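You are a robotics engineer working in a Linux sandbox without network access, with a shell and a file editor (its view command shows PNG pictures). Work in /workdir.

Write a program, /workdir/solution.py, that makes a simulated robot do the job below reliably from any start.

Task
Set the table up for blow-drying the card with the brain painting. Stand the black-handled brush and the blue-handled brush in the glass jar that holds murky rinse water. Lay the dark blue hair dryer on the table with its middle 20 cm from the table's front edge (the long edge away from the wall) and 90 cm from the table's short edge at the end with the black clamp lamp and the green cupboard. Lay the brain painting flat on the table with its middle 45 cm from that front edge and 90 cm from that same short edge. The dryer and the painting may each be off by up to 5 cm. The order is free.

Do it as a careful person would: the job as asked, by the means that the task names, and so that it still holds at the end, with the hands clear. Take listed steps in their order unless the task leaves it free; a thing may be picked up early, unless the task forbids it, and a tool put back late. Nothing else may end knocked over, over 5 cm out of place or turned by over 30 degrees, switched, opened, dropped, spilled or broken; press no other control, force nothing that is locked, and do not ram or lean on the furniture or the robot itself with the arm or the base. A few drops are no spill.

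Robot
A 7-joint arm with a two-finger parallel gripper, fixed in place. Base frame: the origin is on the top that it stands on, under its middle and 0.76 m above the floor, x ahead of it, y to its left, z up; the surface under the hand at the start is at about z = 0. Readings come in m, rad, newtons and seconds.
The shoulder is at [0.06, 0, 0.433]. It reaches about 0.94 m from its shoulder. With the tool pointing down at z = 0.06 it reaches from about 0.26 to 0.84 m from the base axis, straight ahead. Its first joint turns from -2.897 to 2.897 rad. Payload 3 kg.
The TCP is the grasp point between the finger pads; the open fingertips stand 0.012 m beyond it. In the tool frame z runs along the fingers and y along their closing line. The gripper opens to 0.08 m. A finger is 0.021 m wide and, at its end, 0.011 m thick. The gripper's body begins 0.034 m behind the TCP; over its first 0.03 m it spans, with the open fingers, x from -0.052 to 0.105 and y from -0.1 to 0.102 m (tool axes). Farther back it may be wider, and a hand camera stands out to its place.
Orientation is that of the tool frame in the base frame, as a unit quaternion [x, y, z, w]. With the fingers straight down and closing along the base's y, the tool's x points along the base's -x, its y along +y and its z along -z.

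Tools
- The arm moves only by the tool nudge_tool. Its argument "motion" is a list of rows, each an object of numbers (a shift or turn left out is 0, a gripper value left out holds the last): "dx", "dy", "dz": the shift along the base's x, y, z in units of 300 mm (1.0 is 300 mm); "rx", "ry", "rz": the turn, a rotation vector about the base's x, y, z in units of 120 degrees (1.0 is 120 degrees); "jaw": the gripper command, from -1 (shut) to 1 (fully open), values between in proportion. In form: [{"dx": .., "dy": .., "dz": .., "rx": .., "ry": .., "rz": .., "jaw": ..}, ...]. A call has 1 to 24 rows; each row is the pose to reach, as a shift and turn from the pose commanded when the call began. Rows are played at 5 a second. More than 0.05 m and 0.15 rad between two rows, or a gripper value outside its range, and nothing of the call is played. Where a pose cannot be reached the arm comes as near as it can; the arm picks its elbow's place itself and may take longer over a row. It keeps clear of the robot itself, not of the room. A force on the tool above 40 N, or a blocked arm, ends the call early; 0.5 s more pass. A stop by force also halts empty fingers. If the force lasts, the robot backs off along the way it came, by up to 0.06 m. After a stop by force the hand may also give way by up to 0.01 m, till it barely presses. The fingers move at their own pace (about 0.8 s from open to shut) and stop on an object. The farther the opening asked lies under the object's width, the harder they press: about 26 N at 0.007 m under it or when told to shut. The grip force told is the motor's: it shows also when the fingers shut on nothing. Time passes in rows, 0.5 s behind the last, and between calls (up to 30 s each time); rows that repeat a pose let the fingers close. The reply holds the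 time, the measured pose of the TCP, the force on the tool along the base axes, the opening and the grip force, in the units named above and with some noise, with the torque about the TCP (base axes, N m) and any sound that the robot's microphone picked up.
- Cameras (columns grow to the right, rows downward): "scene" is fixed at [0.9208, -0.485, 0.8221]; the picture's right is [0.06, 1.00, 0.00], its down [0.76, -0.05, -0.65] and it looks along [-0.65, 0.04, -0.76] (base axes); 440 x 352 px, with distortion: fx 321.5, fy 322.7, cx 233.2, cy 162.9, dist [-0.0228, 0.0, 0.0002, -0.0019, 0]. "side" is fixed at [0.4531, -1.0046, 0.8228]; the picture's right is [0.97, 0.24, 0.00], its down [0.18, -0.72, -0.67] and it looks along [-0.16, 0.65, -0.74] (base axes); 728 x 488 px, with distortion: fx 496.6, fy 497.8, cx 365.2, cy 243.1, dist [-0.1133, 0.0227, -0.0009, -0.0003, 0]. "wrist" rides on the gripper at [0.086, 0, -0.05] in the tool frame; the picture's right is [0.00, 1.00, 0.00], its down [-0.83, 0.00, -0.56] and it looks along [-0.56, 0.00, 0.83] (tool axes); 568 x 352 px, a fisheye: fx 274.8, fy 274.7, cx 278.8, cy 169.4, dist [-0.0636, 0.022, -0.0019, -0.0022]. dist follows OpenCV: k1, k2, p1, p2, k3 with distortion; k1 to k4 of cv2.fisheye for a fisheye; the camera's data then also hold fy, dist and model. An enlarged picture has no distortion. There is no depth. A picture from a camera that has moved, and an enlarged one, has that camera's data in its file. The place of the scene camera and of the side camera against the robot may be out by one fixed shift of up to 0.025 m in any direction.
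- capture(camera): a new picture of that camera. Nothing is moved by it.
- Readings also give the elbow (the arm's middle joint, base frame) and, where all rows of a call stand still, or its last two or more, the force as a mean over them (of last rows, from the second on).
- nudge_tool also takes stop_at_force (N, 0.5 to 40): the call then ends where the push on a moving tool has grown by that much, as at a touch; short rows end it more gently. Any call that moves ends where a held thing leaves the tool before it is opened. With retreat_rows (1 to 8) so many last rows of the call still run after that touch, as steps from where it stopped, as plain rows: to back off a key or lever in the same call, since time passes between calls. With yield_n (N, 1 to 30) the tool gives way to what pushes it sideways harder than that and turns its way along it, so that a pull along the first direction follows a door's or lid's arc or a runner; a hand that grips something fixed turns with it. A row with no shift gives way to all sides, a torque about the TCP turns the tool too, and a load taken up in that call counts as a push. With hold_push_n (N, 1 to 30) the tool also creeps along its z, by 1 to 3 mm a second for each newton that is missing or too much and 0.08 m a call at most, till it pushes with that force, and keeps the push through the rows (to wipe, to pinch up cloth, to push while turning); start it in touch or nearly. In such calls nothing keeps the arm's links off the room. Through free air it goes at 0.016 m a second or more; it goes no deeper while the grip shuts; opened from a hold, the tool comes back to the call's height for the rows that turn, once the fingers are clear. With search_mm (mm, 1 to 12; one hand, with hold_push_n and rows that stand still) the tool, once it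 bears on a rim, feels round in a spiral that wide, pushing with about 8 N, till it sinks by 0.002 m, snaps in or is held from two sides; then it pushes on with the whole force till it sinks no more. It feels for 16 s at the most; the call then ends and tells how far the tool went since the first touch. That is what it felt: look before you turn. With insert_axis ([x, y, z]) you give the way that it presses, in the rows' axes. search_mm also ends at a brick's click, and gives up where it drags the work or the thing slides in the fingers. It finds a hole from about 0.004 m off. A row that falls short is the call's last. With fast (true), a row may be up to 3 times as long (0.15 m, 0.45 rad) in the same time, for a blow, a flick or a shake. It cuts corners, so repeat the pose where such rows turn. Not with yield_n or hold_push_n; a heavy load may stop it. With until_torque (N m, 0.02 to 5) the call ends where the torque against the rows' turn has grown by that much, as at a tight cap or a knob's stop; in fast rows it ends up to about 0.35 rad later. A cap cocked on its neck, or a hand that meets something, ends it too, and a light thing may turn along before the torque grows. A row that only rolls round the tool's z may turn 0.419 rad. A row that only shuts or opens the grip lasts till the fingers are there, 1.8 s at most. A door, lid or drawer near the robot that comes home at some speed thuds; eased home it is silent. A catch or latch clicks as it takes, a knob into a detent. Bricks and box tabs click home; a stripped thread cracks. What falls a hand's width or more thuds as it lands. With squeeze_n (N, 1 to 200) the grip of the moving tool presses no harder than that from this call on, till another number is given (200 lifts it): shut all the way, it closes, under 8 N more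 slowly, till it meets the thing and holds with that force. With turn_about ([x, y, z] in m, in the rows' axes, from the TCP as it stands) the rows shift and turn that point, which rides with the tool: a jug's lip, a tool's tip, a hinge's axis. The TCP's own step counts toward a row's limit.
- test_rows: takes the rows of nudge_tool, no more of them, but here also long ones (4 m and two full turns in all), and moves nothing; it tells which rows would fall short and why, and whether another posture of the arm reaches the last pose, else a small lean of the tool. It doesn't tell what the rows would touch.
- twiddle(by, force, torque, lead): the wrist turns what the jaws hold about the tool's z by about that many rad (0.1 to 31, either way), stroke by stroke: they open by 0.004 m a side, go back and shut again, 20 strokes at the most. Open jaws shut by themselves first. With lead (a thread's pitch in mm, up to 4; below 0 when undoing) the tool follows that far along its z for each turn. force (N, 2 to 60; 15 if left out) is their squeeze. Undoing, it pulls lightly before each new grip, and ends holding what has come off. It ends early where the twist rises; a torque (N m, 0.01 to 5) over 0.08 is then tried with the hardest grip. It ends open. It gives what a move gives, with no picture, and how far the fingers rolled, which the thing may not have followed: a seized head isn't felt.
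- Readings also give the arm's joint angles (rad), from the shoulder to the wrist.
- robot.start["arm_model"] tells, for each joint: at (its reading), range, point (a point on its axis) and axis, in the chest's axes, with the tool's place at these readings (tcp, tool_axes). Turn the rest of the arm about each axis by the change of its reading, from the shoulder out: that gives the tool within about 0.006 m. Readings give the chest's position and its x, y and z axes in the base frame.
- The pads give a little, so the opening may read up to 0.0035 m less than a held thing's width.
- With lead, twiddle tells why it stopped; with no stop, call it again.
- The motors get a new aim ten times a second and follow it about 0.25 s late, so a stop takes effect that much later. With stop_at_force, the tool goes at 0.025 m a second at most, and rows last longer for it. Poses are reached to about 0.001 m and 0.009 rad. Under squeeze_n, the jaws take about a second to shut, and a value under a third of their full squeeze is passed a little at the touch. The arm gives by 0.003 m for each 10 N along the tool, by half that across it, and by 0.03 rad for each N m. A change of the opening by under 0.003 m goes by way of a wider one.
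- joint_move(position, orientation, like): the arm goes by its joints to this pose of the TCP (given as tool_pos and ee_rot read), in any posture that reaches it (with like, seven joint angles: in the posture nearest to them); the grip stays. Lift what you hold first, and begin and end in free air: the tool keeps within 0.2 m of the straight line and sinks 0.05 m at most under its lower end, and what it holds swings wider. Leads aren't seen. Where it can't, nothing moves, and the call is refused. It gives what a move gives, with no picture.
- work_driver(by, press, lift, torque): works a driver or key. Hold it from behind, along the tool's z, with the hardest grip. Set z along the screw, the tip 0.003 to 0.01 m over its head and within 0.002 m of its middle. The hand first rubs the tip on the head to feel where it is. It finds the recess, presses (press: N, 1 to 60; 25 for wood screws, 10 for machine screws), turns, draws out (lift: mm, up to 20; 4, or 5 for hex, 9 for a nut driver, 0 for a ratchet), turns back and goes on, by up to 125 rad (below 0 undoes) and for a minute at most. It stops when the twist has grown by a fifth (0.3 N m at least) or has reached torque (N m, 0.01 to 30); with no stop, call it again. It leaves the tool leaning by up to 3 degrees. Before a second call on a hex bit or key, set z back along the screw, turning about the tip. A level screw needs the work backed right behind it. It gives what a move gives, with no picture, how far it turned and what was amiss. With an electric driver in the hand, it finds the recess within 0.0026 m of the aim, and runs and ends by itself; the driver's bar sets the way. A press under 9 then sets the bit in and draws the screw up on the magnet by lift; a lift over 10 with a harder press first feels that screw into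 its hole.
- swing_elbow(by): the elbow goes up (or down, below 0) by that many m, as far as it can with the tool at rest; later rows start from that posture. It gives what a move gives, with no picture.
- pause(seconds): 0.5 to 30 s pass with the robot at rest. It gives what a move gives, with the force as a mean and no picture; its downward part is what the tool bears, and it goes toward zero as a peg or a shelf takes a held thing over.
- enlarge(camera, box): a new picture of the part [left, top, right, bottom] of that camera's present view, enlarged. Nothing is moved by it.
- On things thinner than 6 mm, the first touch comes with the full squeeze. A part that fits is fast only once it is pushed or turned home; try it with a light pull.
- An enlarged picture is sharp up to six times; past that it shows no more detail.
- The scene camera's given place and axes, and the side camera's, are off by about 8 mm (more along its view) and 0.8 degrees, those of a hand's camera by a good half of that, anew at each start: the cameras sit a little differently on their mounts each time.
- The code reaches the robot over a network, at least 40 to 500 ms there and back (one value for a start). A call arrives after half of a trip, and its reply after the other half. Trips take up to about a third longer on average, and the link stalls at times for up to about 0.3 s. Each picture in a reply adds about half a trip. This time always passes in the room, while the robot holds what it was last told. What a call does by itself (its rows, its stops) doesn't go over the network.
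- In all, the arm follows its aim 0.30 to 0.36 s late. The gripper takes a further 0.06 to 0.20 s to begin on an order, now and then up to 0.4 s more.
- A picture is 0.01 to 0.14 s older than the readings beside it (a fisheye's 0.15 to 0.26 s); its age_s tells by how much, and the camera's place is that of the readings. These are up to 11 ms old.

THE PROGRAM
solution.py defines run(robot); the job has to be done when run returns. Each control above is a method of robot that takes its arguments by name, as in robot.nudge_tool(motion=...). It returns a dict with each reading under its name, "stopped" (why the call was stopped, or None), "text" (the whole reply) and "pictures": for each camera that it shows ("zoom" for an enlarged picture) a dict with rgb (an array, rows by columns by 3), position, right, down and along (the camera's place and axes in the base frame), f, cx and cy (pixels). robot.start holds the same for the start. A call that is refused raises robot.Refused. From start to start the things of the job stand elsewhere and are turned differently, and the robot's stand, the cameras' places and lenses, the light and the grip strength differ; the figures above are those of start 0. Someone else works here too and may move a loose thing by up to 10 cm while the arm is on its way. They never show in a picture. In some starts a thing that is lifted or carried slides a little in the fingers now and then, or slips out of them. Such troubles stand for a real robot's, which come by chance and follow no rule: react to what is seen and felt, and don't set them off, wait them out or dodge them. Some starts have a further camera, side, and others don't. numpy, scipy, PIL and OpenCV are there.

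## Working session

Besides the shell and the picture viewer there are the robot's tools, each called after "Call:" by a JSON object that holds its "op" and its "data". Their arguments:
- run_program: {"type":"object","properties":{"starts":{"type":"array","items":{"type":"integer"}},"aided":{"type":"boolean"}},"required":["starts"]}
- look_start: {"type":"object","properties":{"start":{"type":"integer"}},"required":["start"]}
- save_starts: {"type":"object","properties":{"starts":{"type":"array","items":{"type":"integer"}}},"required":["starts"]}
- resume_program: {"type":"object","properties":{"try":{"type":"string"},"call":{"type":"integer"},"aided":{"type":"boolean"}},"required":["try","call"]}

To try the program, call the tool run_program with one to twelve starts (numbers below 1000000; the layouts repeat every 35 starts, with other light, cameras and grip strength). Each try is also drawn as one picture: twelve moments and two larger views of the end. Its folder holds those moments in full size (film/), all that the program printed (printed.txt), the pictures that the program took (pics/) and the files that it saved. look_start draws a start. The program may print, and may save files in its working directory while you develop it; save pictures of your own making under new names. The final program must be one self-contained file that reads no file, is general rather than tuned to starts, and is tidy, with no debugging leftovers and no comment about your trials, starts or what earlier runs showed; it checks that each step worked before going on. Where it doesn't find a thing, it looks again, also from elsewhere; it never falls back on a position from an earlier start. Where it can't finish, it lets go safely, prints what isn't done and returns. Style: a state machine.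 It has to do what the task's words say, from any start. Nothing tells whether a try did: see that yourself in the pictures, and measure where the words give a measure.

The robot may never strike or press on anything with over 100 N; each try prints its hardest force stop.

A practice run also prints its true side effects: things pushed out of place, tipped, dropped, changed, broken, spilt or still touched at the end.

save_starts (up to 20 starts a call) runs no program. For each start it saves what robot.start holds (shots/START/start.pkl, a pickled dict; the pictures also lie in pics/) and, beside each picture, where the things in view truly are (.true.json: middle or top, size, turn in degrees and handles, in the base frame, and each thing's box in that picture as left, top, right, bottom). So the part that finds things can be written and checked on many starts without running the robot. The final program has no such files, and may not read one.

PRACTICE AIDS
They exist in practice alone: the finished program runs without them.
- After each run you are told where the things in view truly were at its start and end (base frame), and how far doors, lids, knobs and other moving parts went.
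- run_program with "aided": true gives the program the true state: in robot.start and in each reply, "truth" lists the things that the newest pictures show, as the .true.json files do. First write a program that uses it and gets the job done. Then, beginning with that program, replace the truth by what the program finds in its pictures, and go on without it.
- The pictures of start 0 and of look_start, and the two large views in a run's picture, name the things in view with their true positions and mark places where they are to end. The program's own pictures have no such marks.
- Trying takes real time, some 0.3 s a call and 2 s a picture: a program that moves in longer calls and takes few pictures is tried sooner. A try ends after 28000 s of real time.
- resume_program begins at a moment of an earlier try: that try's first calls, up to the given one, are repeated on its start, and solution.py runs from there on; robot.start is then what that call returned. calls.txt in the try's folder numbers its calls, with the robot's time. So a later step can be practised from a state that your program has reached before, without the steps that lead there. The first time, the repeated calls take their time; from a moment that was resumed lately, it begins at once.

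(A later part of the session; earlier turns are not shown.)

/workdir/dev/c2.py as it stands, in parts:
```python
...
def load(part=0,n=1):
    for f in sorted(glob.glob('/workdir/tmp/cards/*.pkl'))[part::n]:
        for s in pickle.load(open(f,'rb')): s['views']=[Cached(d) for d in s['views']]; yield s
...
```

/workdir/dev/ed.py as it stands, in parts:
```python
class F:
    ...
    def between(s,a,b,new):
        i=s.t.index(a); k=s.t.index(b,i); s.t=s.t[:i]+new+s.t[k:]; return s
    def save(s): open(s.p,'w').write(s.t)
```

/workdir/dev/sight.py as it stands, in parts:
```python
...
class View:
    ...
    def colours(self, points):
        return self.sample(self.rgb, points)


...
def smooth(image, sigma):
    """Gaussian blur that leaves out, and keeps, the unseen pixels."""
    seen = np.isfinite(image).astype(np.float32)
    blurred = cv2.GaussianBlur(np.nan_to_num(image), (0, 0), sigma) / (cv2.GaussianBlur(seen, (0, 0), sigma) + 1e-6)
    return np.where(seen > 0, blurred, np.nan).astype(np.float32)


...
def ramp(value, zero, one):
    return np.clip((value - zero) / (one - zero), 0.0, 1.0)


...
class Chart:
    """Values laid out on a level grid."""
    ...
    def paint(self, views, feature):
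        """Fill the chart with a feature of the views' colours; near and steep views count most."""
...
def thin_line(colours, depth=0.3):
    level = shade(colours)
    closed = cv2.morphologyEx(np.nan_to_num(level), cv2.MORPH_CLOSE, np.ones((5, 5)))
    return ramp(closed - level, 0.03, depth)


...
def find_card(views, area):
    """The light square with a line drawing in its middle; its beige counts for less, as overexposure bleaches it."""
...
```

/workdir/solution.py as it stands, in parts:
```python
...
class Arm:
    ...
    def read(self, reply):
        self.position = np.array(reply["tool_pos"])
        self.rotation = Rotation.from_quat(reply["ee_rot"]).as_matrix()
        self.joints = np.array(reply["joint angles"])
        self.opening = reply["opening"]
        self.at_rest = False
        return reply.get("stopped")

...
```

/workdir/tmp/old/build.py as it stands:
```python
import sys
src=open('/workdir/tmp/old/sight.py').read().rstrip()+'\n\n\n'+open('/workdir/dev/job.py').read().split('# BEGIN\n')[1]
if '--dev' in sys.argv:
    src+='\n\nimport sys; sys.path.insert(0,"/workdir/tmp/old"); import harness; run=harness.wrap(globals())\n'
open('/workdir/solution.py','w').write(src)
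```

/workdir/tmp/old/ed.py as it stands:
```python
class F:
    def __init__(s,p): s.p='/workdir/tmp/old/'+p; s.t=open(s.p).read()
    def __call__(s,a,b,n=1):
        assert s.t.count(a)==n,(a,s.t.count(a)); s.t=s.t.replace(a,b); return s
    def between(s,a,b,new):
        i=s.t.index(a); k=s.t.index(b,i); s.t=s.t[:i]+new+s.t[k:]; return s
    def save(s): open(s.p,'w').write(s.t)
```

```bash
cd /workdir; sed -n 560,1100p dev/job.py
```

```text
        positions = [above + 0.05 * UP, above, (above + inside) / 2, inside, away, away + 0.05 * UP]
        return self.best_path(choices, costs, positions, [rotations] * 6, BRUSH_OPENING, scene.obstacles())

    def dryer_grasps(self, stations, tilts, most_back):
        """Grips on the barrel, as deep as the palm allows, if that is deep enough: costs, positions and rotations."""
        seen = self.scene.dryer
        along, flip, tilt, roll = combinations(
            stations, (0, 1), np.radians(tilts), np.radians([0, -12, 12, -24, 24, -34, 34, -43, 43, -50, 50]))
        rotations = tool(seen.yaw, tilt, flip, roll)
        positions, back = seen.place + along[:, None] * heading(seen.yaw) + BARREL_HEIGHT * UP, 0.0
        for _ in range(2):
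            overlap = np.maximum(0.001 - hand_gap(positions, rotations, HAND, self.scene.dryer_spheres()),
                                 (hand_height(positions, rotations, HAND) - 0.007) / rotations[:, 2, 2])
            positions, back = positions - overlap[:, None] * rotations[:, :, 2], back + overlap
        fit = (back < most_back) & (hand_height(positions, rotations, hand_boxes(OPEN)) > 0.003)
        return (3 * np.abs(roll) - tilt + 100 * (back - 0.007).clip(0))[fit], positions[fit], rotations[fit]

    def dryer_carries(self, hindered, turning):
        """Ways to carry the dryer to its goal, or else aside from the grasps it hinders: costs, and poses along each.

        Each goes up and in from the edge of the arm's reach, across and down. Turning points the handle, and with it
        the cord, away from the card's goal. Next to flat things the turn comes late, lest the cord sweep over them.
        """
        scene, table, seen = self.scene, self.scene.table, self.scene.dryer
        shape = dryer_shape(seen.side)
        spots = [DRYER_GOAL]
        if hindered:
            spots += list(combinations(np.arange(0.6, 1.11, 0.07), np.arange(0.12, 0.45, 0.07), [0.0]).T)
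        present = wrap(seen.yaw - table.yaw - seen.side * np.radians(81))
        spot, handle, lift = combinations(
            range(len(spots)), np.radians(np.arange(-180, 46, 15)) if turning else [present], (0.05, 0.13, 0.22))
        turn = handle - present
        end = table.point(np.array(spots)[spot.astype(int)]) - about_z(seen.yaw + turn) @ (seen.side * DRYER_MIDDLE)
        end = end + about_z(seen.yaw + turn) @ DRYER_GRIP * FLAT
        start = seen.place + about_z(seen.yaw) @ DRYER_GRIP * FLAT
        outward = start - self.kinematics.pivots[0] * FLAT
        drawn = start - np.clip(np.linalg.norm(outward) - EASY_REACH, 0.0, 0.06) * unit(outward)
        track = [np.tile(start, (len(end), 1)), *(np.linspace(drawn, end, 7) + lift[:, None] * UP), end]
        handle_end = scene.dryer_spheres()[-1:]
        lateness = 2 if gap(handle_end, scene.flat_spheres()) < 0.06 else 1
        turns = np.outer(turn, [0.0, *np.linspace(0, 1, 7) ** lateness, 1.0])
        places = np.stack(track, 1) - about_z(seen.yaw + turns) @ DRYER_GRIP * FLAT
        bodies = placed(shape, places, about_z(seen.yaw + turns))
        across = table.local(bodies[:, -1, :, :3])[..., 1]
        room = gap(bodies, np.vstack([scene.jar_spheres(), scene.standing_spheres()]))
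        free = room[:, 1:].min(1) > np.minimum(0.03, room[:, 0] - 0.005)
        free &= (across.min(1) > 0.05) & (across.max(1) < 0.5) & (gap(bodies[:, -1], scene.flat_spheres()) > 0)
        for grasp in hindered:
            free &= hand_gap(grasp.positions[-1], grasp.rotations[-1], hand_boxes(OPEN), bodies[:, -1]) > 0.04
        costs = (1.2 * (np.abs(handle) - 0.4).clip(0) + 0.3 * np.abs(turn) + 25 * lift + 4 * (spot > 0)
                 + 3 * np.linalg.norm(end - start, axis=1))
        return costs[free], places[free], turns[free]

    def dryer_drags(self):
        """Ways to draw a far dryer along the table into easy reach, in the same form as the carries."""
        seen = self.scene.dryer
        x, y, _ = seen.place + about_z(seen.yaw) @ DRYER_GRIP - self.kinematics.pivots[0]
        excess, off = np.hypot(x, y) - EASY_REACH, np.radians([0, -25, 25, -50, 50])
        places = np.linspace(seen.place, seen.place - (excess + 0.04) * heading(np.arctan2(y, x) + off), 9, axis=1)
        room = gap(placed(dryer_shape(seen.side), places, about_z(seen.yaw)), self.scene.obstacles(with_dryer=False))
        free = (room.min(1) > np.minimum(0.02, room[:, 0] - 0.005)) & (excess > -0.02)
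        return np.abs(off)[free], places[free], np.zeros(places.shape[:2])[free]

    def dryer_move(self, hindered, turning):
        """Carry the dryer with a deep grip on its waist; where the arm cannot, drag it nearer with a shallow one."""
        deep = self.dryer_grasps([DRYER_GRIP[0]], (15, 8, 0), 0.007)
        shallow = self.dryer_grasps((DRYER_GRIP[0], -0.015), (30, 15, 0, -10, -20), 0.024)
        return (self.dryer_path(*deep, *self.dryer_carries(hindered, turning))
                or self.dryer_path(*shallow, *self.dryer_drags()))

    def dryer_path(self, grasp_costs, grasps, grasp_rotations, carry_costs, places, turns):
        """Down to one of the grips, along one of the carries, and away."""
        if not len(grasp_costs) or not len(carry_costs):
            return None
        grasp, carry = choices = combinations(range(len(grasp_costs)), np.argsort(carry_costs)[:150]).astype(int)
        rotations = list((about_z(turns[carry]) @ grasp_rotations[grasp, None]).swapaxes(0, 1))
        offsets = about_z(turns[carry]) @ (grasps[grasp] - self.scene.dryer.place)[:, None, :, None]
        positions = list((places[carry] + offsets[..., 0]).swapaxes(0, 1))
        hover, away = (positions[k] - 0.16 * rotations[k][:, :, 2] for k in (0, -1))
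        return self.best_path(choices, grasp_costs[grasp] + carry_costs[carry], [hover, *positions, away],
                              [rotations[0], *rotations, rotations[-1]], OPEN, self.scene.obstacles(with_dryer=False))

    def card_slide(self):
        """Slide the card by two opposite corners; where the arm cannot, by any part of it, with a narrow hand."""
        corner, off = combinations(np.radians([45, 135, 225, 315]), np.radians([0, -12, 12]))
        yaw, tilt, flip, offset = combinations(CIRCLE, np.radians([0, 15, 25, 35]), (0, 1), (0.0, 0.03, -0.03))
        return (self.card_path(5 * np.abs(off), tool(self.scene.card.yaw + corner + off), 0.0, OPEN)
                or self.card_path(3 * tilt + 15 * np.abs(offset), tool(yaw, tilt, flip),
                                  offset[:, None] * heading(yaw), BRUSH_OPENING))

    def card_path(self, costs, rotations, offsets, opening):
        """Down onto the card, across to its goal and up."""
        place = self.scene.card.place
        start = pinching(place + offsets, rotations, opening) + 0.001 * UP
        end = start + self.scene.table.point(CARD_GOAL) - place
        positions = [start + 0.14 * UP, *np.linspace(start, end, 4), end + 0.14 * UP]
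        return self.best_path(np.full((1, len(costs)), opening), costs + self.snagging(start, rotations, opening),
                              positions, [rotations] * 6, opening, self.scene.obstacles())


class State(Enum):
    FIND_TABLE = auto()
    SURVEY = auto()
    CHOOSE = auto()
    FETCH_BRUSH = auto()
    GRASP_BRUSH = auto()
    AIM_BRUSH = auto()
    SHOW_BRUSH = auto()
    STAND_BRUSH = auto()
    GRASP_DRYER = auto()
    LAY_DRYER = auto()
    SLIDE_CARD = auto()
    RECOVER = auto()
    FINISH = auto()


TABLE_VIEWS = ((0.52, -0.14, 0), (0.52, -0.32, 90), (0.3, -0.4, -90), (0.1, -0.42, -135), (-0.05, -0.42, -90))
SURVEY_SPOTS = (((0.53, 0.15), (0.8, 0.12), (1.05, 0.2), (0.9, 0.46), (0.62, 0.45)),
                ((0.36, 0.12), (0.67, 0.2), (0.93, 0.12), (1.15, 0.4), (0.86, 0.34), (0.76, 0.56), (0.48, 0.4)))
CLEAR_HEIGHT = 0.26
TOLERANCE, LAST_TOLERANCE = 0.025, 0.045
MOST_FAILURES, MOST_CHOICES, MOST_AIMS, MOST_IDLE_SURVEYS = 20, 60, 6, 3


class Job:
    """One method for each state; each returns the next state or raises Failure."""

    def __init__(self, robot):
        self.robot = robot
        self.arm = Arm(robot)
        self.eyes = Eyes(robot, self.arm)
        self.scene = Scene()
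        self.planner = Planner(Kinematics(robot.start), self.arm, self.scene)
        self.direction = self.path = self.dip = self.brush = self.hold = None
        self.table_shots = []
        self.carrying_dryer = self.brush_shown = False
        self.failures = self.choices = self.aims = self.idle_surveys = self.dryer_lays = 0

    def travel(self, path):
        """Go through free air to the start of a path."""
        if path is None:
            raise Failure("the arm finds no pose for the next step")
        postures = self.planner.route(path.joints, self.hold)
        if len(postures):
            for position, rotation, joints in zip(*self.planner.kinematics.forward(postures)[:2], postures):
                self.arm.swing(position, rotation, joints)
        self.arm.swing(path.positions[0], path.rotations[0], path.joints)

    def rise(self, height):
        """Lift the hand to a height, or as near to it as the lamps allow."""
        if self.arm.position[2] < height:
            self.arm.move(self.planner.free_end(self.arm.position * FLAT + height * UP), step=0.018)

    def face(self, spot, distance=0.37, yaws=CIRCLE, slant=0.0):
        """Point the wrist camera at a spot; False if it cannot be."""
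        path = self.planner.viewpoint(spot, distance, yaws, slant)
        if path:
            self.travel(path)
        return bool(path)

    def look_for(self, find, near):
        """Look down on a place and find a thing around it."""
        if not self.face(near):
            return None
        return find([self.eyes.wrist(), self.eyes.wrist(zoom=True)], (near, 0.0, 0.28, 0.28))

    def hover(self, known, find, symmetry=1, rough=False):
        """Look at a thing from the start of its path and trim the path to it; False if it has been moved.

        The view of a large thing from there is rough: it only tells whether to look again from above.
        """
        def turn(seen):
            return wrap(symmetry * (seen.yaw - known.yaw)) / symmetry

        def unmoved(seen, slack=0.01):
            return seen and np.linalg.norm(seen.place - known.place) < slack and abs(turn(seen)) < 0.12

        self.travel(self.path)
        seen = find([self.eyes.wrist()], (known.place, 0.0, 0.24, 0.24))
        if rough and unmoved(seen, 0.02):
            seen = known
        if not unmoved(seen):
            seen = self.look_for(find, known.place)
            if not seen:
                raise Failure("a thing is no longer where it was seen")
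            if not unmoved(seen):
                known.place, known.yaw, known.side = seen.place, seen.yaw, seen.side
                return False
            self.travel(self.path)
        self.path.positions = seen.place + (self.path.positions - known.place) @ about_z(turn(seen)).T
        self.path.rotations = about_z(turn(seen)) @ self.path.rotations
        known.place, known.yaw = seen.place, seen.yaw
        self.idle_surveys = 0
        return True

    def inspect_jar(self):
        """Look at the jar from three sides to see which brushes stand in it."""
        scene, views, yaws = self.scene, [], CIRCLE
        while len(views) < 3 and self.face(scene.jar.place + 0.1 * UP, 0.3, yaws, np.radians(20)):
            views.append(self.eyes.wrist(zoom=True))
            yaws = yaws[np.abs(wrap(yaws - np.arctan2(*(scene.jar.place - views[-1].place)[1::-1]))) > np.radians(70)]
        if len(views) < 2:
            raise Failure("the jar cannot be looked at")
        scene.jar = find_jar(views, (scene.jar.place, 0.0, 0.16, 0.16)) or scene.jar
        found = {brush: find_standing(views, scene.jar.place, brush) for brush in BRUSHES if brush not in scene.lying}
        scene.standing = {brush: ends for brush, ends in found.items() if ends is not None}

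    def find_lying(self, views, brush):
        """Find a brush in front of the palette. A faint likeness, as of the cord, has to be confirmed from above."""
        table = self.scene.table
        for _ in range(3):
            seen = find_brush(views, (table.point([0.78, 0.3, 0]), table.yaw, 0.52, 0.33), brush)
            if not seen or seen.score > 0.65:
                return seen
            confirmed = self.look_for(partial(find_brush, brush=brush), seen.place)
            if confirmed:
                return confirmed
            for view in views:
                view.hide_spheres(as_seen(np.array([[np.mean(FERRULE), 0.0, 0.004, 0.02]]), seen))
        return None

    def head_for_table(self):
        """Find roughly where the table runs, and bring the hand over it, away from the lamps."""
        arm = self.arm
        fixed, wrist = (View(self.robot.start["pictures"][camera]) for camera in ("scene", "wrist"))
        just_over_lamp = lacquer(wrist.rgb).mean() > 0.35
        if just_over_lamp:
            arm.feel(arm.position + 0.06 * UP, 4, 0.01)
        self.direction = table_direction([fixed, wrist])
        if self.direction is None:
            arm.move(arm.position, about_z(np.radians(50)) @ arm.rotation)
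            self.direction = table_direction([fixed, self.eyes.wrist()])
        if self.direction is None:
            raise Failure("the hair dryer is not in sight")
        radius = np.linalg.norm(arm.position * FLAT)
        if wrap(np.arctan2(*arm.position[1::-1]) - self.direction) > np.radians(-10):
            arm.feel(arm.position + 0.08 * heading(self.direction - np.radians(45)), 4, 0.01)
            arm.move(radius * heading(self.direction - np.radians(10)) + arm.position[2] * UP)

    def find_table(self):
        """Calibrate the cameras on the table's stains, and find its front edge and the short edge by the robot."""
        if self.direction is None:
            self.head_for_table()
        ahead = about_z(self.direction)
        for x, y, yaw in TABLE_VIEWS:
            spot = ahead @ [x, y, 0] + min(self.failures, 2) * self.planner.random.uniform(-0.04, 0.04, 3) * FLAT
            if self.face(spot, 0.45, self.direction + np.radians([yaw, yaw - 15, yaw + 15])):
                self.table_shots.append(self.eyes.shoot())
        self.eyes.wrist_error = np.zeros(6)
        error = camera_error([self.eyes.develop(shot) for shot in self.table_shots], ahead @ [0.4, -0.2, 0])
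        if error is None:
            raise Failure("the wrist camera's views of the table do not agree")
        self.eyes.wrist_error = error
        views = [self.eyes.develop(shot) for shot in self.table_shots]
        front = find_edge(views, (ahead @ [0.35, -0.42, 0], self.direction, 0.35, 0.25), np.radians(span(25, 0.5)))
        if not front:
            raise Failure("the table's front edge is not in sight")
        along, across = heading(front.yaw), heading(front.yaw + np.pi / 2)
        foot = (front.place @ across) * across
        for back, inward, yaw in ((0.15, 0.05, 180), (0.1, 0.1, 135)):
            if self.face(foot - back * along + inward * across, 0.42, front.yaw + np.radians([yaw, yaw + 20]), 0.3):
                views.append(self.eyes.wrist())
        short = find_edge(views, (foot - 0.25 * along + 0.1 * across, front.yaw - np.pi / 2, 0.09, 0.3), np.zeros(1))
        if not short:
            raise Failure("the table's short edge is not in sight")
        self.scene.table = Table(foot + (short.place @ along) * along, front.yaw)
        error = camera_error([self.eyes.overview()], self.scene.table.point([0.7, 0.25, 0]), views)
        if error is not None:
            self.eyes.scene_error = error
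        return State.SURVEY

    def survey(self):
        """Look the table over and find everything anew; repeated surveys look from other places."""
        scene, wide, close = self.scene, [], []
        for spot in SURVEY_SPOTS[self.idle_surveys % 2]:
            if self.face(scene.table.point([*spot, 0])):
                wide.append(self.eyes.wrist())
                close.append(self.eyes.wrist(zoom=True))
        area = (scene.table.point([0.78, 0.35, 0]), scene.table.yaw, 0.52, 0.37)
        scene.dryer, scene.card, scene.jar = (find(wide + close, area) for find in (find_dryer, find_card, find_jar))
        if scene.dryer:
            scene.dryer = self.look_for(find_dryer, scene.dryer.place) or scene.dryer
        if scene.jar:
            self.inspect_jar()
        for view in close:
            view.hide_spheres(np.vstack([scene.dryer_spheres(), scene.standing_spheres()]))
        cord = np.pad(find_cord(close, area), ((0, 0), (0, 1)))
        found = {brush: self.find_lying(close, brush) for brush in BRUSHES if brush not in scene.standing}
        scene.lying = {brush: seen for brush, seen in found.items() if seen}
        scene.cord = cord[gap(cord[:, None], scene.lying_spheres(scene.lying, 0.012)) > 0]
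        self.idle_surveys += 1
        return State.CHOOSE

    def choose(self):
        """The brushes come first, as the dryer might cover them; the card comes last, as the cord might drag it."""
        scene, planner = self.scene, self.planner
        self.choices += 1
        if not scene.remaining(TOLERANCE):
            return State.FINISH if self.idle_surveys else State.SURVEY
        if self.choices > MOST_CHOICES:
            return State.FINISH
        if not (scene.jar and scene.dryer) and self.idle_surveys < 2:
            return State.SURVEY
        lying = list(scene.lying) if scene.jar else []
        at_cord = [brush for brush in lying if scene.touches_cord(brush)]
        clear = [brush for brush in lying if brush not in at_cord]
        for plan, state, brushes in ((planner.brush_grasp, State.GRASP_BRUSH, clear),
                                     (planner.brush_fetch, State.FETCH_BRUSH, lying),
                                     (planner.brush_grasp, State.GRASP_BRUSH, at_cord)):
            for self.brush in brushes:
                self.path = plan(self.brush)
                if self.path:
                    return state
        if len(scene.lying) + len(scene.standing) < len(BRUSHES) and self.idle_surveys < 2:
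            return State.SURVEY
        hindered = list(filter(None, (planner.brush_grasp(brush, with_dryer=False) for brush in lying)))
        if scene.dryer and (hindered or not scene.dryer_is_placed(TOLERANCE)):
            sprung_back = self.dryer_lays >= 2 and scene.dryer_is_placed(0.12) and not hindered
            self.path = planner.dryer_move(hindered, turning=not sprung_back)
            if self.path:
                return State.GRASP_DRYER
        if scene.card and not scene.card_is_placed(TOLERANCE):
            self.path = planner.card_slide()
            if self.path:
                return State.SLIDE_CARD
        return State.SURVEY if self.idle_surveys < MOST_IDLE_SURVEYS else State.FINISH

    def fetch_brush(self):
        """Draw a brush along the table, out from under the cord or into reach; a grip that leans far only cages it."""
        arm, path, seen = self.arm, self.path, self.scene.lying[self.brush]
        if not self.hover(seen, partial(find_brush, brush=self.brush)):
            return State.CHOOSE
        _, _, _, roll, along = path.choice
        arm.move(path.positions[1], path.rotations[1])
        towards_upper_finger = np.clip(4 * arm.rotation[2, 1], -1, 1) * arm.rotation[:, 1]
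        for opening in FETCH_OPENINGS:
            spot = seen.place + along * heading(seen.yaw) + (FETCH_OPENINGS[0] - opening) / 2 * towards_upper_finger
            arm.grip(opening)
            arm.touch_down(pinching(spot, arm.rotation, opening))
            arm.move(arm.position + 0.001 * UP)
        draw = path.positions[4] - path.positions[2]
        if abs(roll) < PINCH_ROLL:
            arm.grip(0.003)
            arm.move(arm.position + 0.003 * UP)
            arm.move(arm.position + draw, step=0.008)
        else:
            arm.move(arm.position + draw - 0.001 * UP, step=0.005, hold_push_n=3)
        arm.grip(FETCH_OPENINGS[0])
        arm.move(path.positions[5], step=0.015)
        arm.grip(OPEN)
        self.survey()
        if np.linalg.norm(self.scene.lying.get(self.brush, seen).place - seen.place) < 0.015:
            raise Failure(f"the {self.brush.name} has not come along")
        return State.CHOOSE

    def grasp_brush(self):
        arm, brush, path, seen = self.arm, self.brush, self.path, self.scene.lying[self.brush]
        if not self.hover(seen, partial(find_brush, brush=brush)):
            return State.CHOOSE
        arm.move(path.positions[1], path.rotations[1])
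        arm.grip(BRUSH_OPENING)
        arm.touch_down(path.positions[-1])
        arm.grip(0.0)
        if not 0.0015 < arm.opening < 0.009:
            raise Failure(f"the fingers have not closed on the {brush.name}")
        _, _, skew, reach = path.choice
        self.hold = Hold(brush, brush.length - reach, heading(seen.yaw + skew) @ arm.rotation)
        self.aims, self.brush_shown = 0, False
        del self.scene.lying[brush]
        arm.move(path.positions[1], step=0.02)
        return State.AIM_BRUSH

    def watch(self, spot):
        """The scene camera's view of a spot on the table and of the hand above it."""
        return self.eyes.scene(spot + self.arm.position[2] / 2 * UP, 0.2)

    def bring_brush_over(self, spot):
        """Carry the brush so high that it cannot catch the jar, and lower it over a spot."""
        arm, hold = self.arm, self.hold
        if gap(placed(hold.sweep(), arm.position, arm.rotation), self.scene.jar_spheres()) < 0.02:
            self.rise(JAR_HEIGHT + hold.ahead + 0.06)
        self.dip = self.planner.insertion(hold, spot, self.eyes.overview().place)
        self.travel(self.dip)
        arm.move(self.dip.positions[1], self.dip.rotations[1], step=0.015)
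        if arm.opening < 0.0015:
            raise Failure(f"the {self.brush.name} has slipped out")
        return self.watch(spot)

    def moved_jar(self, view):
        """Where a view shows the jar, if that is not its known place."""
        known = self.scene.jar.place
        seen = find_jar([view], (known, 0.0, 0.16, 0.16), doubt=0.35)
        return seen if seen and np.linalg.norm(seen.place - known) > 0.008 else None

    def hold_in(self, view):
        """The hold that a view shows, which is the known one unless the brush has slid; None if it is not made out.

        The slack grows with each aim, so that the noise of a poor view does not keep the hand aiming.
        """
        arm, hold = self.arm, self.hold
        view.hide_spheres(COLUMN)
        axes = np.array([hold.direction, np.cross([0.0, 1.0, 0.0], hold.direction)])
        found = find_held(view, arm.position + arm.rotation @ PINCH, axes @ arm.rotation.T, hold.brush, hold.ahead)
        if not found:
            return None
        swing, ahead = found
        slack = 0.05 + 0.02 * self.aims
        slid = abs(swing) > slack or abs(ahead - hold.ahead) > 0.018
        return Hold(hold.brush, ahead, heading(swing)[:2] @ axes) if slid else hold

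    def aim_brush(self):
        """Hold the brush over the jar; aim anew if the jar has been moved or the brush has slid in the fingers."""
        scene, planned = self.scene, self.hold
        self.aims += 1
        if self.aims > MOST_AIMS:
            raise Failure(f"the {self.brush.name} cannot be lined up with the jar")
        view = self.bring_brush_over(scene.jar.place)
        moved, hold = self.moved_jar(view), self.hold_in(view)
        if moved:
            scene.standing = {brush: ends + moved.place - scene.jar.place for brush, ends in scene.standing.items()}
            scene.jar = moved
        self.hold = hold or planned
        if moved or self.hold is not planned:
            return State.AIM_BRUSH
        return State.STAND_BRUSH if hold or self.brush_shown else State.SHOW_BRUSH

    def show_brush(self):
        """Look at the held brush farther along the table, against another background."""
        hold = self.hold_in(self.bring_brush_over(self.scene.jar.place + 0.2 * heading(self.scene.table.yaw)))
        if not hold:
            raise Failure(f"the {self.brush.name} is not seen in the fingers")
        self.hold, self.brush_shown = hold, True
        return State.AIM_BRUSH

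    def has_missed_jar(self):
        view = self.watch(self.scene.jar.place)
        if self.moved_jar(view):
            return True
        tip = self.arm.position + self.arm.rotation @ (self.hold_in(view) or self.hold).tip
        return np.linalg.norm((tip - self.scene.jar.place) * FLAT) > JAR_RADIUS + 0.015

    def stand_brush(self):
        arm, dip = self.arm, self.dip
        arm.feel(dip.positions[3], 3, 0.02)
        if self.aims < MOST_AIMS - 1 and self.has_missed_jar():
            arm.move(dip.positions[1], step=0.015)
            return State.AIM_BRUSH
        arm.grip(BRUSH_OPENING)
        self.hold = None
        arm.move(dip.positions[4], step=0.015)
        arm.move(dip.positions[5])
        arm.grip(OPEN)
        self.inspect_jar()
        if self.brush not in self.scene.standing:
            raise Failure(f"the {self.brush.name} is not seen standing in the jar")
        return State.CHOOSE

    def grasp_dryer(self):
        arm, path = self.arm, self.path
        if not self.hover(self.scene.dryer, find_dryer, rough=True):
            return State.CHOOSE
        arm.move(path.positions[0], path.rotations[0])
        arm.feel(path.positions[1], 5, 0.008)
        arm.grip(0.0)
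        if not 0.05 < arm.opening < 0.075:
            raise Failure("the fingers have not closed on the dryer's waist")
        self.carrying_dryer = True
        arm.move(path.positions[2], step=0.012)
        return State.LAY_DRYER

    def lay_dryer(self):
        arm, path = self.arm, self.path
        for position, rotation in zip(path.positions[4:-2:2], path.rotations[4:-2:2]):
            arm.move(position, rotation, step=0.02)
        self.set_dryer_down()
        arm.move(path.positions[-1])
        self.dryer_lays += 1
        return State.SURVEY

    def set_dryer_down(self):
        self.arm.feel(self.arm.position * FLAT + (self.path.positions[1, 2] - 0.003) * UP, 7, 0.04)
        self.arm.grip(OPEN)
        self.carrying_dryer = False

    def slide_card(self):
        arm, path, goal = self.arm, self.path, self.scene.table.point(CARD_GOAL)
        if not self.hover(self.scene.card, find_card, symmetry=4):
            return State.CHOOSE
        arm.move(path.positions[0], path.rotations[0])
        arm.grip(*path.choice)
        arm.touch_down(path.positions[1])
        arm.move(arm.position + goal - self.scene.card.place, step=0.008, hold_push_n=5)
        arm.move(arm.position + 0.14 * UP)
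        arm.grip(OPEN)
        self.scene.card = find_card([self.eyes.wrist()], (goal, 0.0, 0.24, 0.24))
        if not self.scene.card_is_placed(TOLERANCE):
            raise Failure("the card has not come along to its place")
        return State.CHOOSE

    def let_go(self):
        """Set down what the hand holds, and lift the open hand clear."""
        arm = self.arm
        try:
            if self.carrying_dryer and arm.opening > 0.02:
                self.set_dryer_down()
            elif self.hold and arm.opening > 0.0015:
                self.rise(CLEAR_HEIGHT)
                self.travel(self.path)
                arm.move(self.path.positions[1])
                arm.feel(self.path.positions[-1], 4, 0.02)
        finally:
            self.hold, self.carrying_dryer = None, False
            arm.grip(BRUSH_OPENING if arm.opening < BRUSH_OPENING + 0.005 else OPEN)
            if arm.position[2] < 0.2:
                arm.play(self.planner.free_end(arm.position - 0.08 * arm.rotation[:, 2]), arm.rotation, 0.015)
                arm.play(self.planner.free_end(arm.position * FLAT + CLEAR_HEIGHT * UP), arm.rotation, 0.02)
            arm.grip(OPEN)

    def recover(self):
        self.let_go()
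        if self.failures >= MOST_FAILURES:
            return State.FINISH
        return State.SURVEY if self.scene.table else State.FIND_TABLE

    def step(self, state):
        try:
            return getattr(self, state.name.lower())()
        except (Failure, self.robot.Refused) as failure:
            print(f"{state.name}: {failure}")
            self.failures += 1
            self.planner.variety = min(0.4 * self.failures, 1.5)
            return State.RECOVER if self.failures <= MOST_FAILURES + 1 else State.FINISH


def run(robot):
    job = Job(robot)
    state = State.FIND_TABLE
    while state is not State.FINISH:
        state = job.step(state)
    remaining = job.scene.remaining(LAST_TOLERANCE)
    print("Not done: " + "; ".join(remaining) if remaining else "Done.")
```

```bash
cd /workdir/dev; for f in c2.py c3.py c4.py c6.py samples.py ed.py build.py lg.sh; do echo "### $f"; cat $f; done
```

```text
### c2.py
from st import *
import sight,time,importlib.util
class Cached:
    def __init__(s,d):
        s.c=cv2.imdecode(d['png'],1).astype('f4'); s.c[s.c[...,0]==0]=np.nan; s.c/=0.75; s.place=d['place']; s.lens={'f':d['f']}
    def colours(s,grid): return s.c
def load(part=0,n=1):
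    for f in sorted(glob.glob('/workdir/tmp/cards/*.pkl'))[part::n]:
        for s in pickle.load(open(f,'rb')): s['views']=[Cached(d) for d in s['views']]; yield s
if __name__=='__main__':
    bf=sight.best_fit; log={}
    def best_fit(score,trials,steps):
        r=bf(score,trials,steps); log.update(best=r,score=score,trials=trials,steps=steps); return r
    sight.best_fit=best_fit; out=[]
    for s in load(int(sys.argv[1]),2):
        log.clear(); t=time.time(); find_card(s['views'],s['area']); t=time.time()-t; tp=s['true']
        if not log: out.append(dict(name=s['name'],kind=s['kind'],score=0,true=0,false=0,err=np.zeros(3),t=t)); continue
        p,sc=log['best']; P=log['trials']; far=np.linalg.norm(P[:,:2]-tp[:2],axis=1)>0.09
        fp,fs=bf(log['score'],P[far],log['steps']) if far.any() else (tp,0)
        out.append(dict(name=s['name'],kind=s['kind'],score=sc,true=bf(log['score'],tp[None],log['steps'])[1],false=fs,fp=fp,err=np.append((p-tp)[:2]*1000,np.degrees(wrap(4*(p-tp)[2])/4)),t=t))
    pickle.dump(out,open('/workdir/tmp/c2_%s.pkl'%sys.argv[1],'wb'))
### c3.py
from c2 import *
np.set_printoptions(precision=2,suppress=True,linewidth=200)
A=sum((pickle.load(open('/workdir/tmp/c2_%d.pkl'%i,'rb')) for i in (0,1)),[]); e=np.abs([a['err'] for a in A])
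print(len(A),'score',np.percentile([a['score'] for a in A],[0,1,3,10,50]),'false',np.percentile([a['false'] for a in A],[50,90,97,99,100]),'err',*np.percentile(e,[50,95,99],axis=0),'t',np.percentile([a['t'] for a in A],[50,100]))
lo=sorted(A,key=lambda a:a['score']-0.3*(np.abs(a['err']).max()>6))[:14]; hi=sorted(A,key=lambda a:-a['false'])[:7]; ims={}
for s in load():
    for k,a in enumerate(lo+hi):
        if (a['name'],a['kind'])==(s['name'],s['kind']):
            C=[Chart(s['area'],0.001,0.002).paint(s['views'],lambda c:c[...,j]) for j in range(3)]; p=s['true'] if k<len(lo) else a['fp']; x,y=(v.ravel() for v in np.meshgrid(span(0.09,0.001),span(0.09,0.001)))
            im=np.stack([np.vstack([c.under(p[None],x[i:i+181],y[i:i+181]) for i in range(0,len(x),181)]) for c in C],-1).clip(0,255).astype('u1')
            cv2.putText(im,'%s %s %.2f'%(a['name'],a['kind'][0],a['score'] if k<len(lo) else a['false']),(2,10),0,0.38,(0,255,255)); cv2.putText(im,str(a['err'].round()),(2,175),0,0.38,(0,255,255)); ims[k]=im
Image.fromarray(np.vstack([np.hstack([ims[k] for k in range(i,i+7)]) for i in (0,7,14)])).save('/workdir/tmp/a.png')
### c4.py
from samples import *
import sight
fits=[]; bf=sight.best_fit
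def best_fit(*a):
    r=bf(*a); fits.append(r); return r
sight.best_fit=best_fit
def over(d,k):
    raw=cv2.imdecode(d['lens']['rgb'],1).astype('f4'); v=View(dict(d['lens'],rgb=(raw*k).clip(0,255).astype('u1'))); v.place,v.axes=d['place'],d['axes']; v.rgb[cv2.imdecode(d['mask'],0)>0]=np.nan; return v,(raw*k)
for name,T,G in stages(sys.argv[1]):
    if name[-1]!='0': continue
    t=G['close0'][-1]['truth']; area=(T.point([0.78,0.35,0]),T.yaw,0.52,0.37); row=[]
    for k in map(float,sys.argv[2:]):
        vs,raw=zip(*[over(d,k) for d in G['wide0']+G['close0']]); o=[]
        for f,p in ((find_card,true_card(t).place),(find_jar,np.array(t['rinse water jar']['centre'])),(find_dryer,true_dryer(t).place)):
            fits.clear(); f(vs,area); b=max(fits,key=lambda r:r[1]) if fits else (np.zeros(3),0); o.append('%.2f%s'%(b[1],'!'*int(np.linalg.norm(b[0][:2]-p[:2])>0.015)))
        row.append('x%.1f red %3d: '%(k,np.median(raw[6][...,0]))+' '.join(o))
    print(name,' | '.join(row),flush=True)
### c6.py
from samples import *
np.set_printoptions(precision=2,suppress=True,linewidth=200)
def over(d,k):
    raw=cv2.imdecode(d['lens']['rgb'],1).astype('f4'); v=View(dict(d['lens'],rgb=(raw*k).clip(0,255).astype('u1'))); v.place,v.axes=d['place'],d['axes']; v.rgb[cv2.imdecode(d['mask'],0)>0]=np.nan; return v
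def light(c): return ramp(cv2.dilate(np.nan_to_num(c[...,1]),np.ones((3,3))),120,150)+0*c[...,0]
for name,T,G in stages('*'):
    if name[-1]!='0': continue
    row=[]
    for k in (1,1.12,1.25):
        vs=[over(d,k) for d in G['wide0']+G['close0']]; o=[]
        for p in (true_card(G['close0'][-1]['truth']).place,T.point([0.49,0.62,0])):
            c=Chart((p,0,0.05,0.05),0.001,0.002).paint(vs,lambda c:thin_line(c[...,2:],0.15)*light(c)); o.append(smooth(c.map,8)[25,25])
        row.append(np.array(o))
    print(name,*row)
### samples.py
from st import *
import harness,os
def brush_samples(run):
    """yields (name, kind, brush, views, area, true sighting or None)"""
    if glob.glob('/workdir/runs/%s/stage_0.pkl'%run):
        for name,T,G in stages(run):
            for k,g in G.items():
                if k.startswith('wide') or k.endswith('card'): continue
                vs=[unpack(d) for d in g]; t=vs[-1].truth
                for b in BRUSHES:
                    tb=true_brush(t,b)
                    moved=any(NAMES[b.name] in v.truth and np.linalg.norm(true_brush(v.truth,b).place-tb.place)>0.004 for v in vs)
                    if k.startswith('close'):
                        if moved: continue
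                        for v in vs: v.hide_spheres(as_seen(dryer_shape(1),true_dryer(t)))
                        yield name+k[-1],'survey',b,vs,(T.point([0.78,0.3,0]),T.yaw,0.52,0.33),tb
                    elif k[-4:]==b.name[:4] and not moved: yield name,k[:-5],b,vs,(tb.place,0.,*[0.28 if k[0]=='l' else 0.24]*2),tb
    else:
        for r,n,vs in harness.dataset(run,'find_brush'):
            b=[x for x in BRUSHES if x.name==n['args'][0]][0]
            if NAMES[b.name] not in n['truth'] or n.get('held'): continue
            tb=true_brush(n['truth'],b)
            yield r[:3]+'s'+r[9:]+'c%d'%n['call'],{1:'hover',2:'look'}.get(len(vs),'survey'),b,vs,n['area'],tb
def all_runs():
    return sorted({p.split('/')[-2] for p in glob.glob('/workdir/runs/*/rec.pkl')+glob.glob('/workdir/runs/*/stage_0.pkl')})[::-1]
if __name__=='__main__':
    import collections
    for r in all_runs():
        if os.path.exists('/workdir/runs/%s/rec.pkl'%r):
            d=pickle.load(open('/workdir/runs/%s/rec.pkl'%r,'rb')); ns=[n for n in d.get('notes',[]) if n['name']=='find_brush']
            print(r[:3]+'s'+r[9:],len(ns),sum(bool(n['truth']) for n in ns),sum(n['name']=='find_card' for n in d.get('notes',[])),end=' | ')
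### ed.py
class F:
    def __init__(s,p): s.p='/workdir/dev/'+p; s.t=open(s.p).read()
    def __call__(s,a,b,n=1):
        assert s.t.count(a)==n,(a,s.t.count(a)); s.t=s.t.replace(a,b); return s
    def between(s,a,b,new):
        i=s.t.index(a); k=s.t.index(b,i); s.t=s.t[:i]+new+s.t[k:]; return s
    def save(s): open(s.p,'w').write(s.t)
### build.py
import sys
src=open('/workdir/dev/sight.py').read().rstrip()+'\n\n\n'+open('/workdir/dev/job.py').read().split('# BEGIN\n')[1]
if '--dev' in sys.argv:
    src+='\n\nimport sys; sys.path.insert(0,"/workdir/dev"); import harness; run=harness.wrap(globals())\n'
if '--collect' in sys.argv:
    src+='\n\nimport sys; sys.path.insert(0,"/workdir/dev"); import collect; run=collect.wrap(globals())\n'
open('/workdir/solution.py','w').write(src)
### lg.sh
#!/bin/bash
# lg.sh run from to : compact log
awk -v a=${2:-0} -v b=${3:-9999} '{n=substr($0,2,3)+0; if(n>=a&&n<=b) print}' /workdir/runs/$1/log.txt | grep -v "CHOOSE\|grip 1.00\|grip -0.35\|find_edge" | sed -e 's/ [0-9.]*s$//' -e 's/the force on the tool //' -e 's/-handled brush//' -e 's/  */ /g' -e 's/find_//' -e 's/score //' | cut -c1-170
```

```bash
cd /workdir/dev; cp sight.py ../tmp/sight_v14a.py; python3 - <<'E'
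from ed import F
F('sight.py').between('def find_card(views, area):','    along = np.linspace(-1, 1, 8','''def find_card(views, area):
    """The light square with a line drawing in its middle; its beige counts for less, as overexposure bleaches it."""
    def plain(colours):
        return np.moveaxis(cv2.dilate(np.nan_to_num(colours), np.ones((3, 3))) + 1 + 0 * colours, -1, 0)

    def light(colours):
        return ramp(plain(colours)[1], 120, 150)

    def blank(colours):
        red, _, blue = plain(colours)
        return light(colours) * (0.7 + 0.3 * ramp(red / blue, 1.03, 1.18))

    def ink(colours):
        return light(colours) * thin_line(colours[..., 2:], depth=0.15)

    paper, drawing = (Chart(area, 0.001, 0.002).paint(views, feature) for feature in (blank, ink))
    drawing.map = ramp(smooth(drawing.map, 8), 0.03, 0.14)
''').save()
E
python3 build.py; time ((python3 c2.py 0 & python3 c2.py 1; wait); python3 c3.py)
```

```text
454 score [0.45 0.47 0.61 0.67 0.73] false [0.32 0.42 0.44 0.47 0.52] err [1.96 1.85 0.85] [4.31 4.41 3.52] [8.6  6.76 4.65] t [0.85 1.63]
real	4m53.209s
user	8m39.581s
sys	0m15.442s
```

View /workdir/tmp/a.png

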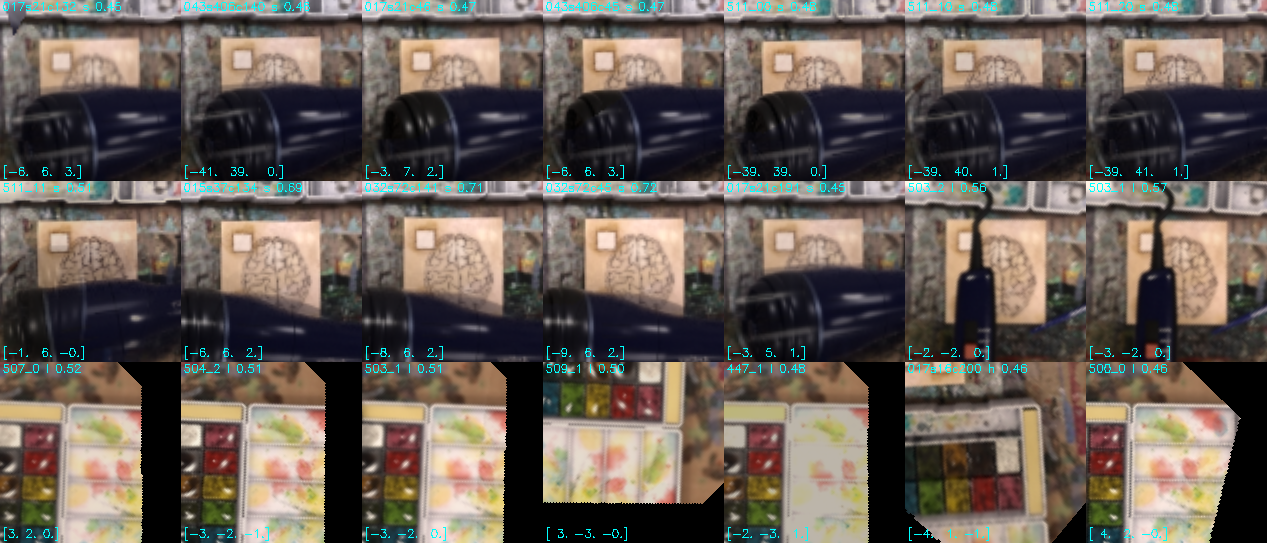

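```bash
cd /workdir/dev; time python3 c4.py '059*' 1 1.15 1.3
```

```text
447_0 x1.0 red 173: 0.63 0.79 0.61 | x1.1 red 198: 0.50 0.79 0.61 | x1.3 red 224: 0.31! 0.79 0.61
454_0 x1.0 red 145: 0.71 0.88 0.62 | x1.1 red 166: 0.66 0.88 0.62 | x1.3 red 188: 0.57 0.88 0.62
real	0m29.020s
user	0m28.968s
sys	0m1.703s
```

```bash
cd /workdir/dev; cat > c7.py <<'E'
from c2 import *
np.set_printoptions(precision=2,suppress=True,linewidth=200)
A=sum((pickle.load(open('/workdir/tmp/c2_%d.pkl'%i,'rb')) for i in (0,1)),[])
import collections
for k in set(a['kind'] for a in A):
    B=[a for a in A if a['kind']==k]
    print(k,len(B),'true',np.percentile([a['true'] for a in B],[0,3,10,50]),'false',np.percentile([a['false'] for a in B],[50,90,100]),'margin',np.percentile([a['true']-a['false'] for a in B],[0,1,3,10,50]))
for a in sorted(A,key=lambda a:a['true']-a['false'])[:14]: print(a['name'],a['kind'],'%.2f %.2f'%(a['true'],a['false']),a['err'].round())
E
python3 c7.py; cat c1.py; cat st.py
```

```text
hover 130 true [0.61 0.66 0.67 0.79] false [0.4  0.44 0.46] margin [0.23 0.23 0.24 0.26 0.37]
survey 282 true [0.43 0.54 0.66 0.71] false [0.31 0.36 0.45] margin [0.08 0.09 0.23 0.35 0.41]
look 42 true [0.56 0.58 0.62 0.71] false [0.42 0.48 0.52] margin [0.06 0.09 0.14 0.2  0.29]
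503_1 look 0.57 0.51 [-3. -2.  0.]
511_20 survey 0.43 0.35 [-39.  41.   1.]
511_10 survey 0.44 0.36 [-39.  40.   1.]
511_00 survey 0.46 0.37 [-39.  39.   0.]
511_11 survey 0.50 0.41 [-1.  6. -0.]
017s21c191 survey 0.45 0.33 [-3.  5.  1.]
017s21c46 survey 0.46 0.33 [-3.  7.  2.]
503_2 look 0.56 0.42 [-2. -2.  0.]
043s406c45 survey 0.47 0.33 [-6.  6.  3.]
043s406c140 survey 0.44 0.30 [-41.  39.   0.]
509_1 look 0.66 0.50 [ 3. -3. -0.]
503_0 look 0.60 0.42 [3. 2. 0.]
017s21c132 survey 0.45 0.26 [-6.  6.  3.]
511_0 look 0.62 0.42 [-1.  5.  0.]
from samples import *
def card_samples(run):
    if glob.glob('/workdir/runs/%s/stage_0.pkl'%run):
        for name,T,G in stages(run):
            for k,g in G.items():
                if k.startswith('close'):
                    vs=[unpack(d) for d in G['wide'+k[-1]]+g]; yield name+k[-1],'survey',vs,(T.point([0.78,0.35,0]),T.yaw,0.52,0.37),true_card(vs[-1].truth)
                elif k.endswith('card'):
                    vs=[unpack(d) for d in g]; tb=true_card(vs[-1].truth); yield name,k[:-5],vs,(tb.place,0.,0.28,0.28),tb
    else:
        for r,n,vs in harness.dataset(run,'find_card'):
            if 'brain painting' in n['truth']: yield r[:3]+'s'+r[9:]+'c%d'%n['call'],{1:'hover',2:'look'}.get(len(vs),'survey'),vs,n['area'],true_card(n['truth'])
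if __name__=='__main__':
    os.makedirs('/workdir/tmp/cards',exist_ok=True)
    for run in all_runs()[int(sys.argv[1])::2]:
        out=[]
        for name,kind,vs,area,tb in card_samples(run):
            grid=Chart(area,0.001,0.002).grid; cols=[]
            for v in vs:
                c=v.colours(grid); rays=v.place-grid; m=np.isfinite(c[...,0])
                if not m.any(): continue
                cols.append(dict(png=cv2.imencode('.png',np.nan_to_num(c*0.75).clip(1,255).astype('u1')*m[...,None])[1],place=v.place,f=v.lens['f']))
            out.append(dict(name=name,kind=kind,area=area,true=np.array([*tb.place[:2],tb.yaw]),views=cols))
        pickle.dump(out,open('/workdir/tmp/cards/%s.pkl'%run,'wb'))
import pickle,glob,sys
from job import *
import job
from PIL import Image
NAMES={'blue-handled brush':'round brush','black-handled brush':'flat brush'}
def unpack(d):
    v=View(dict(d['lens'],rgb=cv2.imdecode(d['lens']['rgb'],1))); v.place,v.axes=d['place'],d['axes']; v.rgb[cv2.imdecode(d['mask'],0)>0]=np.nan; v.truth=d['truth']; return v
def stages(pattern='*'):
    for f in sorted(glob.glob('/workdir/runs/%s/stage_*.pkl'%pattern)):
        d=pickle.load(open(f,'rb')); yield f.split('/')[-2][4:].replace('start','')+'_'+f[-5],Table(*d['table']),d['groups']
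def true_brush(t,b):
    t=t[NAMES[b.name]]; y=np.radians(t['yaw']); return Sighting(np.array(t['centre'])*FLAT-(b.tip+b.butt)/2*heading(y),y,t['centre'][2])
def true_dryer(t):
    y=np.radians(t['hair dryer']['yaw']); return Sighting(np.array(t['hair dryer']['centre'])*FLAT+about_z(y)@[0,0.071,0],y,1)
def true_card(t):
    k=np.array(t['brain painting']['corners']); return Sighting(np.array(t['brain painting']['centre'])*FLAT,np.arctan2(*(k[1]-k[0])[1::-1]),1)
def rgbchart(vs,area,h=0.004,step=0.00125):
    return np.nan_to_num(np.stack([Chart(area,h,step).paint(vs,lambda c:c[...,k]).map for k in range(3)],-1)).clip(0,255).astype('u1')
```

```bash
cd /workdir/dev; python3 - <<'E'
from ed import F
F('job.py')('seen.score > 0.65','seen.score > 0.6').save()
E
python3 build.py --dev
```

```text
(no output)
```

Call:
{"op": "run_program", "data": {"starts": [447,454,450], "aided": true}}

```text
start 447: the simulator could not run this start; take another

start 454: the simulator could not run this start; take another

start 450: the simulator could not run this start; take another
```

```bash
cd /workdir; ls -lat runs | head -8; df -h /workdir /tmp | cat; free -m; ps aux --sort=-%mem | head -8; du -sh runs tmp shots; python3 -c "import ast;ast.parse(open('solution.py').read());print('ok')"; tail -3 solution.py
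```

```text
total 908
drwxr-xr-x   4 agent agent  4096 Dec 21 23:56 060_start500
drwxr-xr-x   4 agent agent  4096 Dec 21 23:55 060_start503
drwxr-xr-x   4 agent agent  4096 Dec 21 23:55 060_start505
drwxr-xr-x   4 agent agent  4096 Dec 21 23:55 060_start506
drwxr-xr-x   4 agent agent  4096 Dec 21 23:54 060_start509
drwxr-xr-x   4 agent agent  4096 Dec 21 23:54 060_start501
drwxr-xr-x   4 agent agent  4096 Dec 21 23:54 060_start504
Filesystem      Size  Used Avail Use% Mounted on
/dev/vda        252G  6.3G   75G   8% /
/dev/vda        252G  6.3G   75G   8% /
               total        used        free      shared  buff/cache   available
Mem:            3984         340        3241          13         629        3644
Swap:              0           0           0
USER       PID %CPU %MEM    VSZ   RSS TTY      STAT START   TIME COMMAND
root         1  0.4  0.2  63200 11992 ?        S<Ll Dec21   1:03 /process_api --firecracker-init --addr 0.0.0.0:2024 --max-ws-buffer-size 32768 --block-local-connections --log-vsock-port 5002 --control-vsock-port 5001 --listen-vsock-port 2024 --tcp-readiness-only --auth-required
agent     1835  0.0  0.1   5876  4824 ?        Ss   Dec21   0:00 bash /dev/fd/3
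agent     4827  0.0  0.1   7112  4196 ?        R    01:45   0:00 ps aux --sort=-%mem
agent     4828  0.0  0.0   7696  3240 ?        S    01:45   0:00 head -8
agent     4818  0.0  0.0   5876  3112 ?        S    01:45   0:00 bash /dev/fd/3
agent     4819  0.0  0.0   5616  2560 ?        S    01:45   0:00 bash /dev/fd/3
3.6G	runs
890M	tmp
323M	shots
ok


import sys; sys.path.insert(0,"/workdir/dev"); import harness; run=harness.wrap(globals())
```

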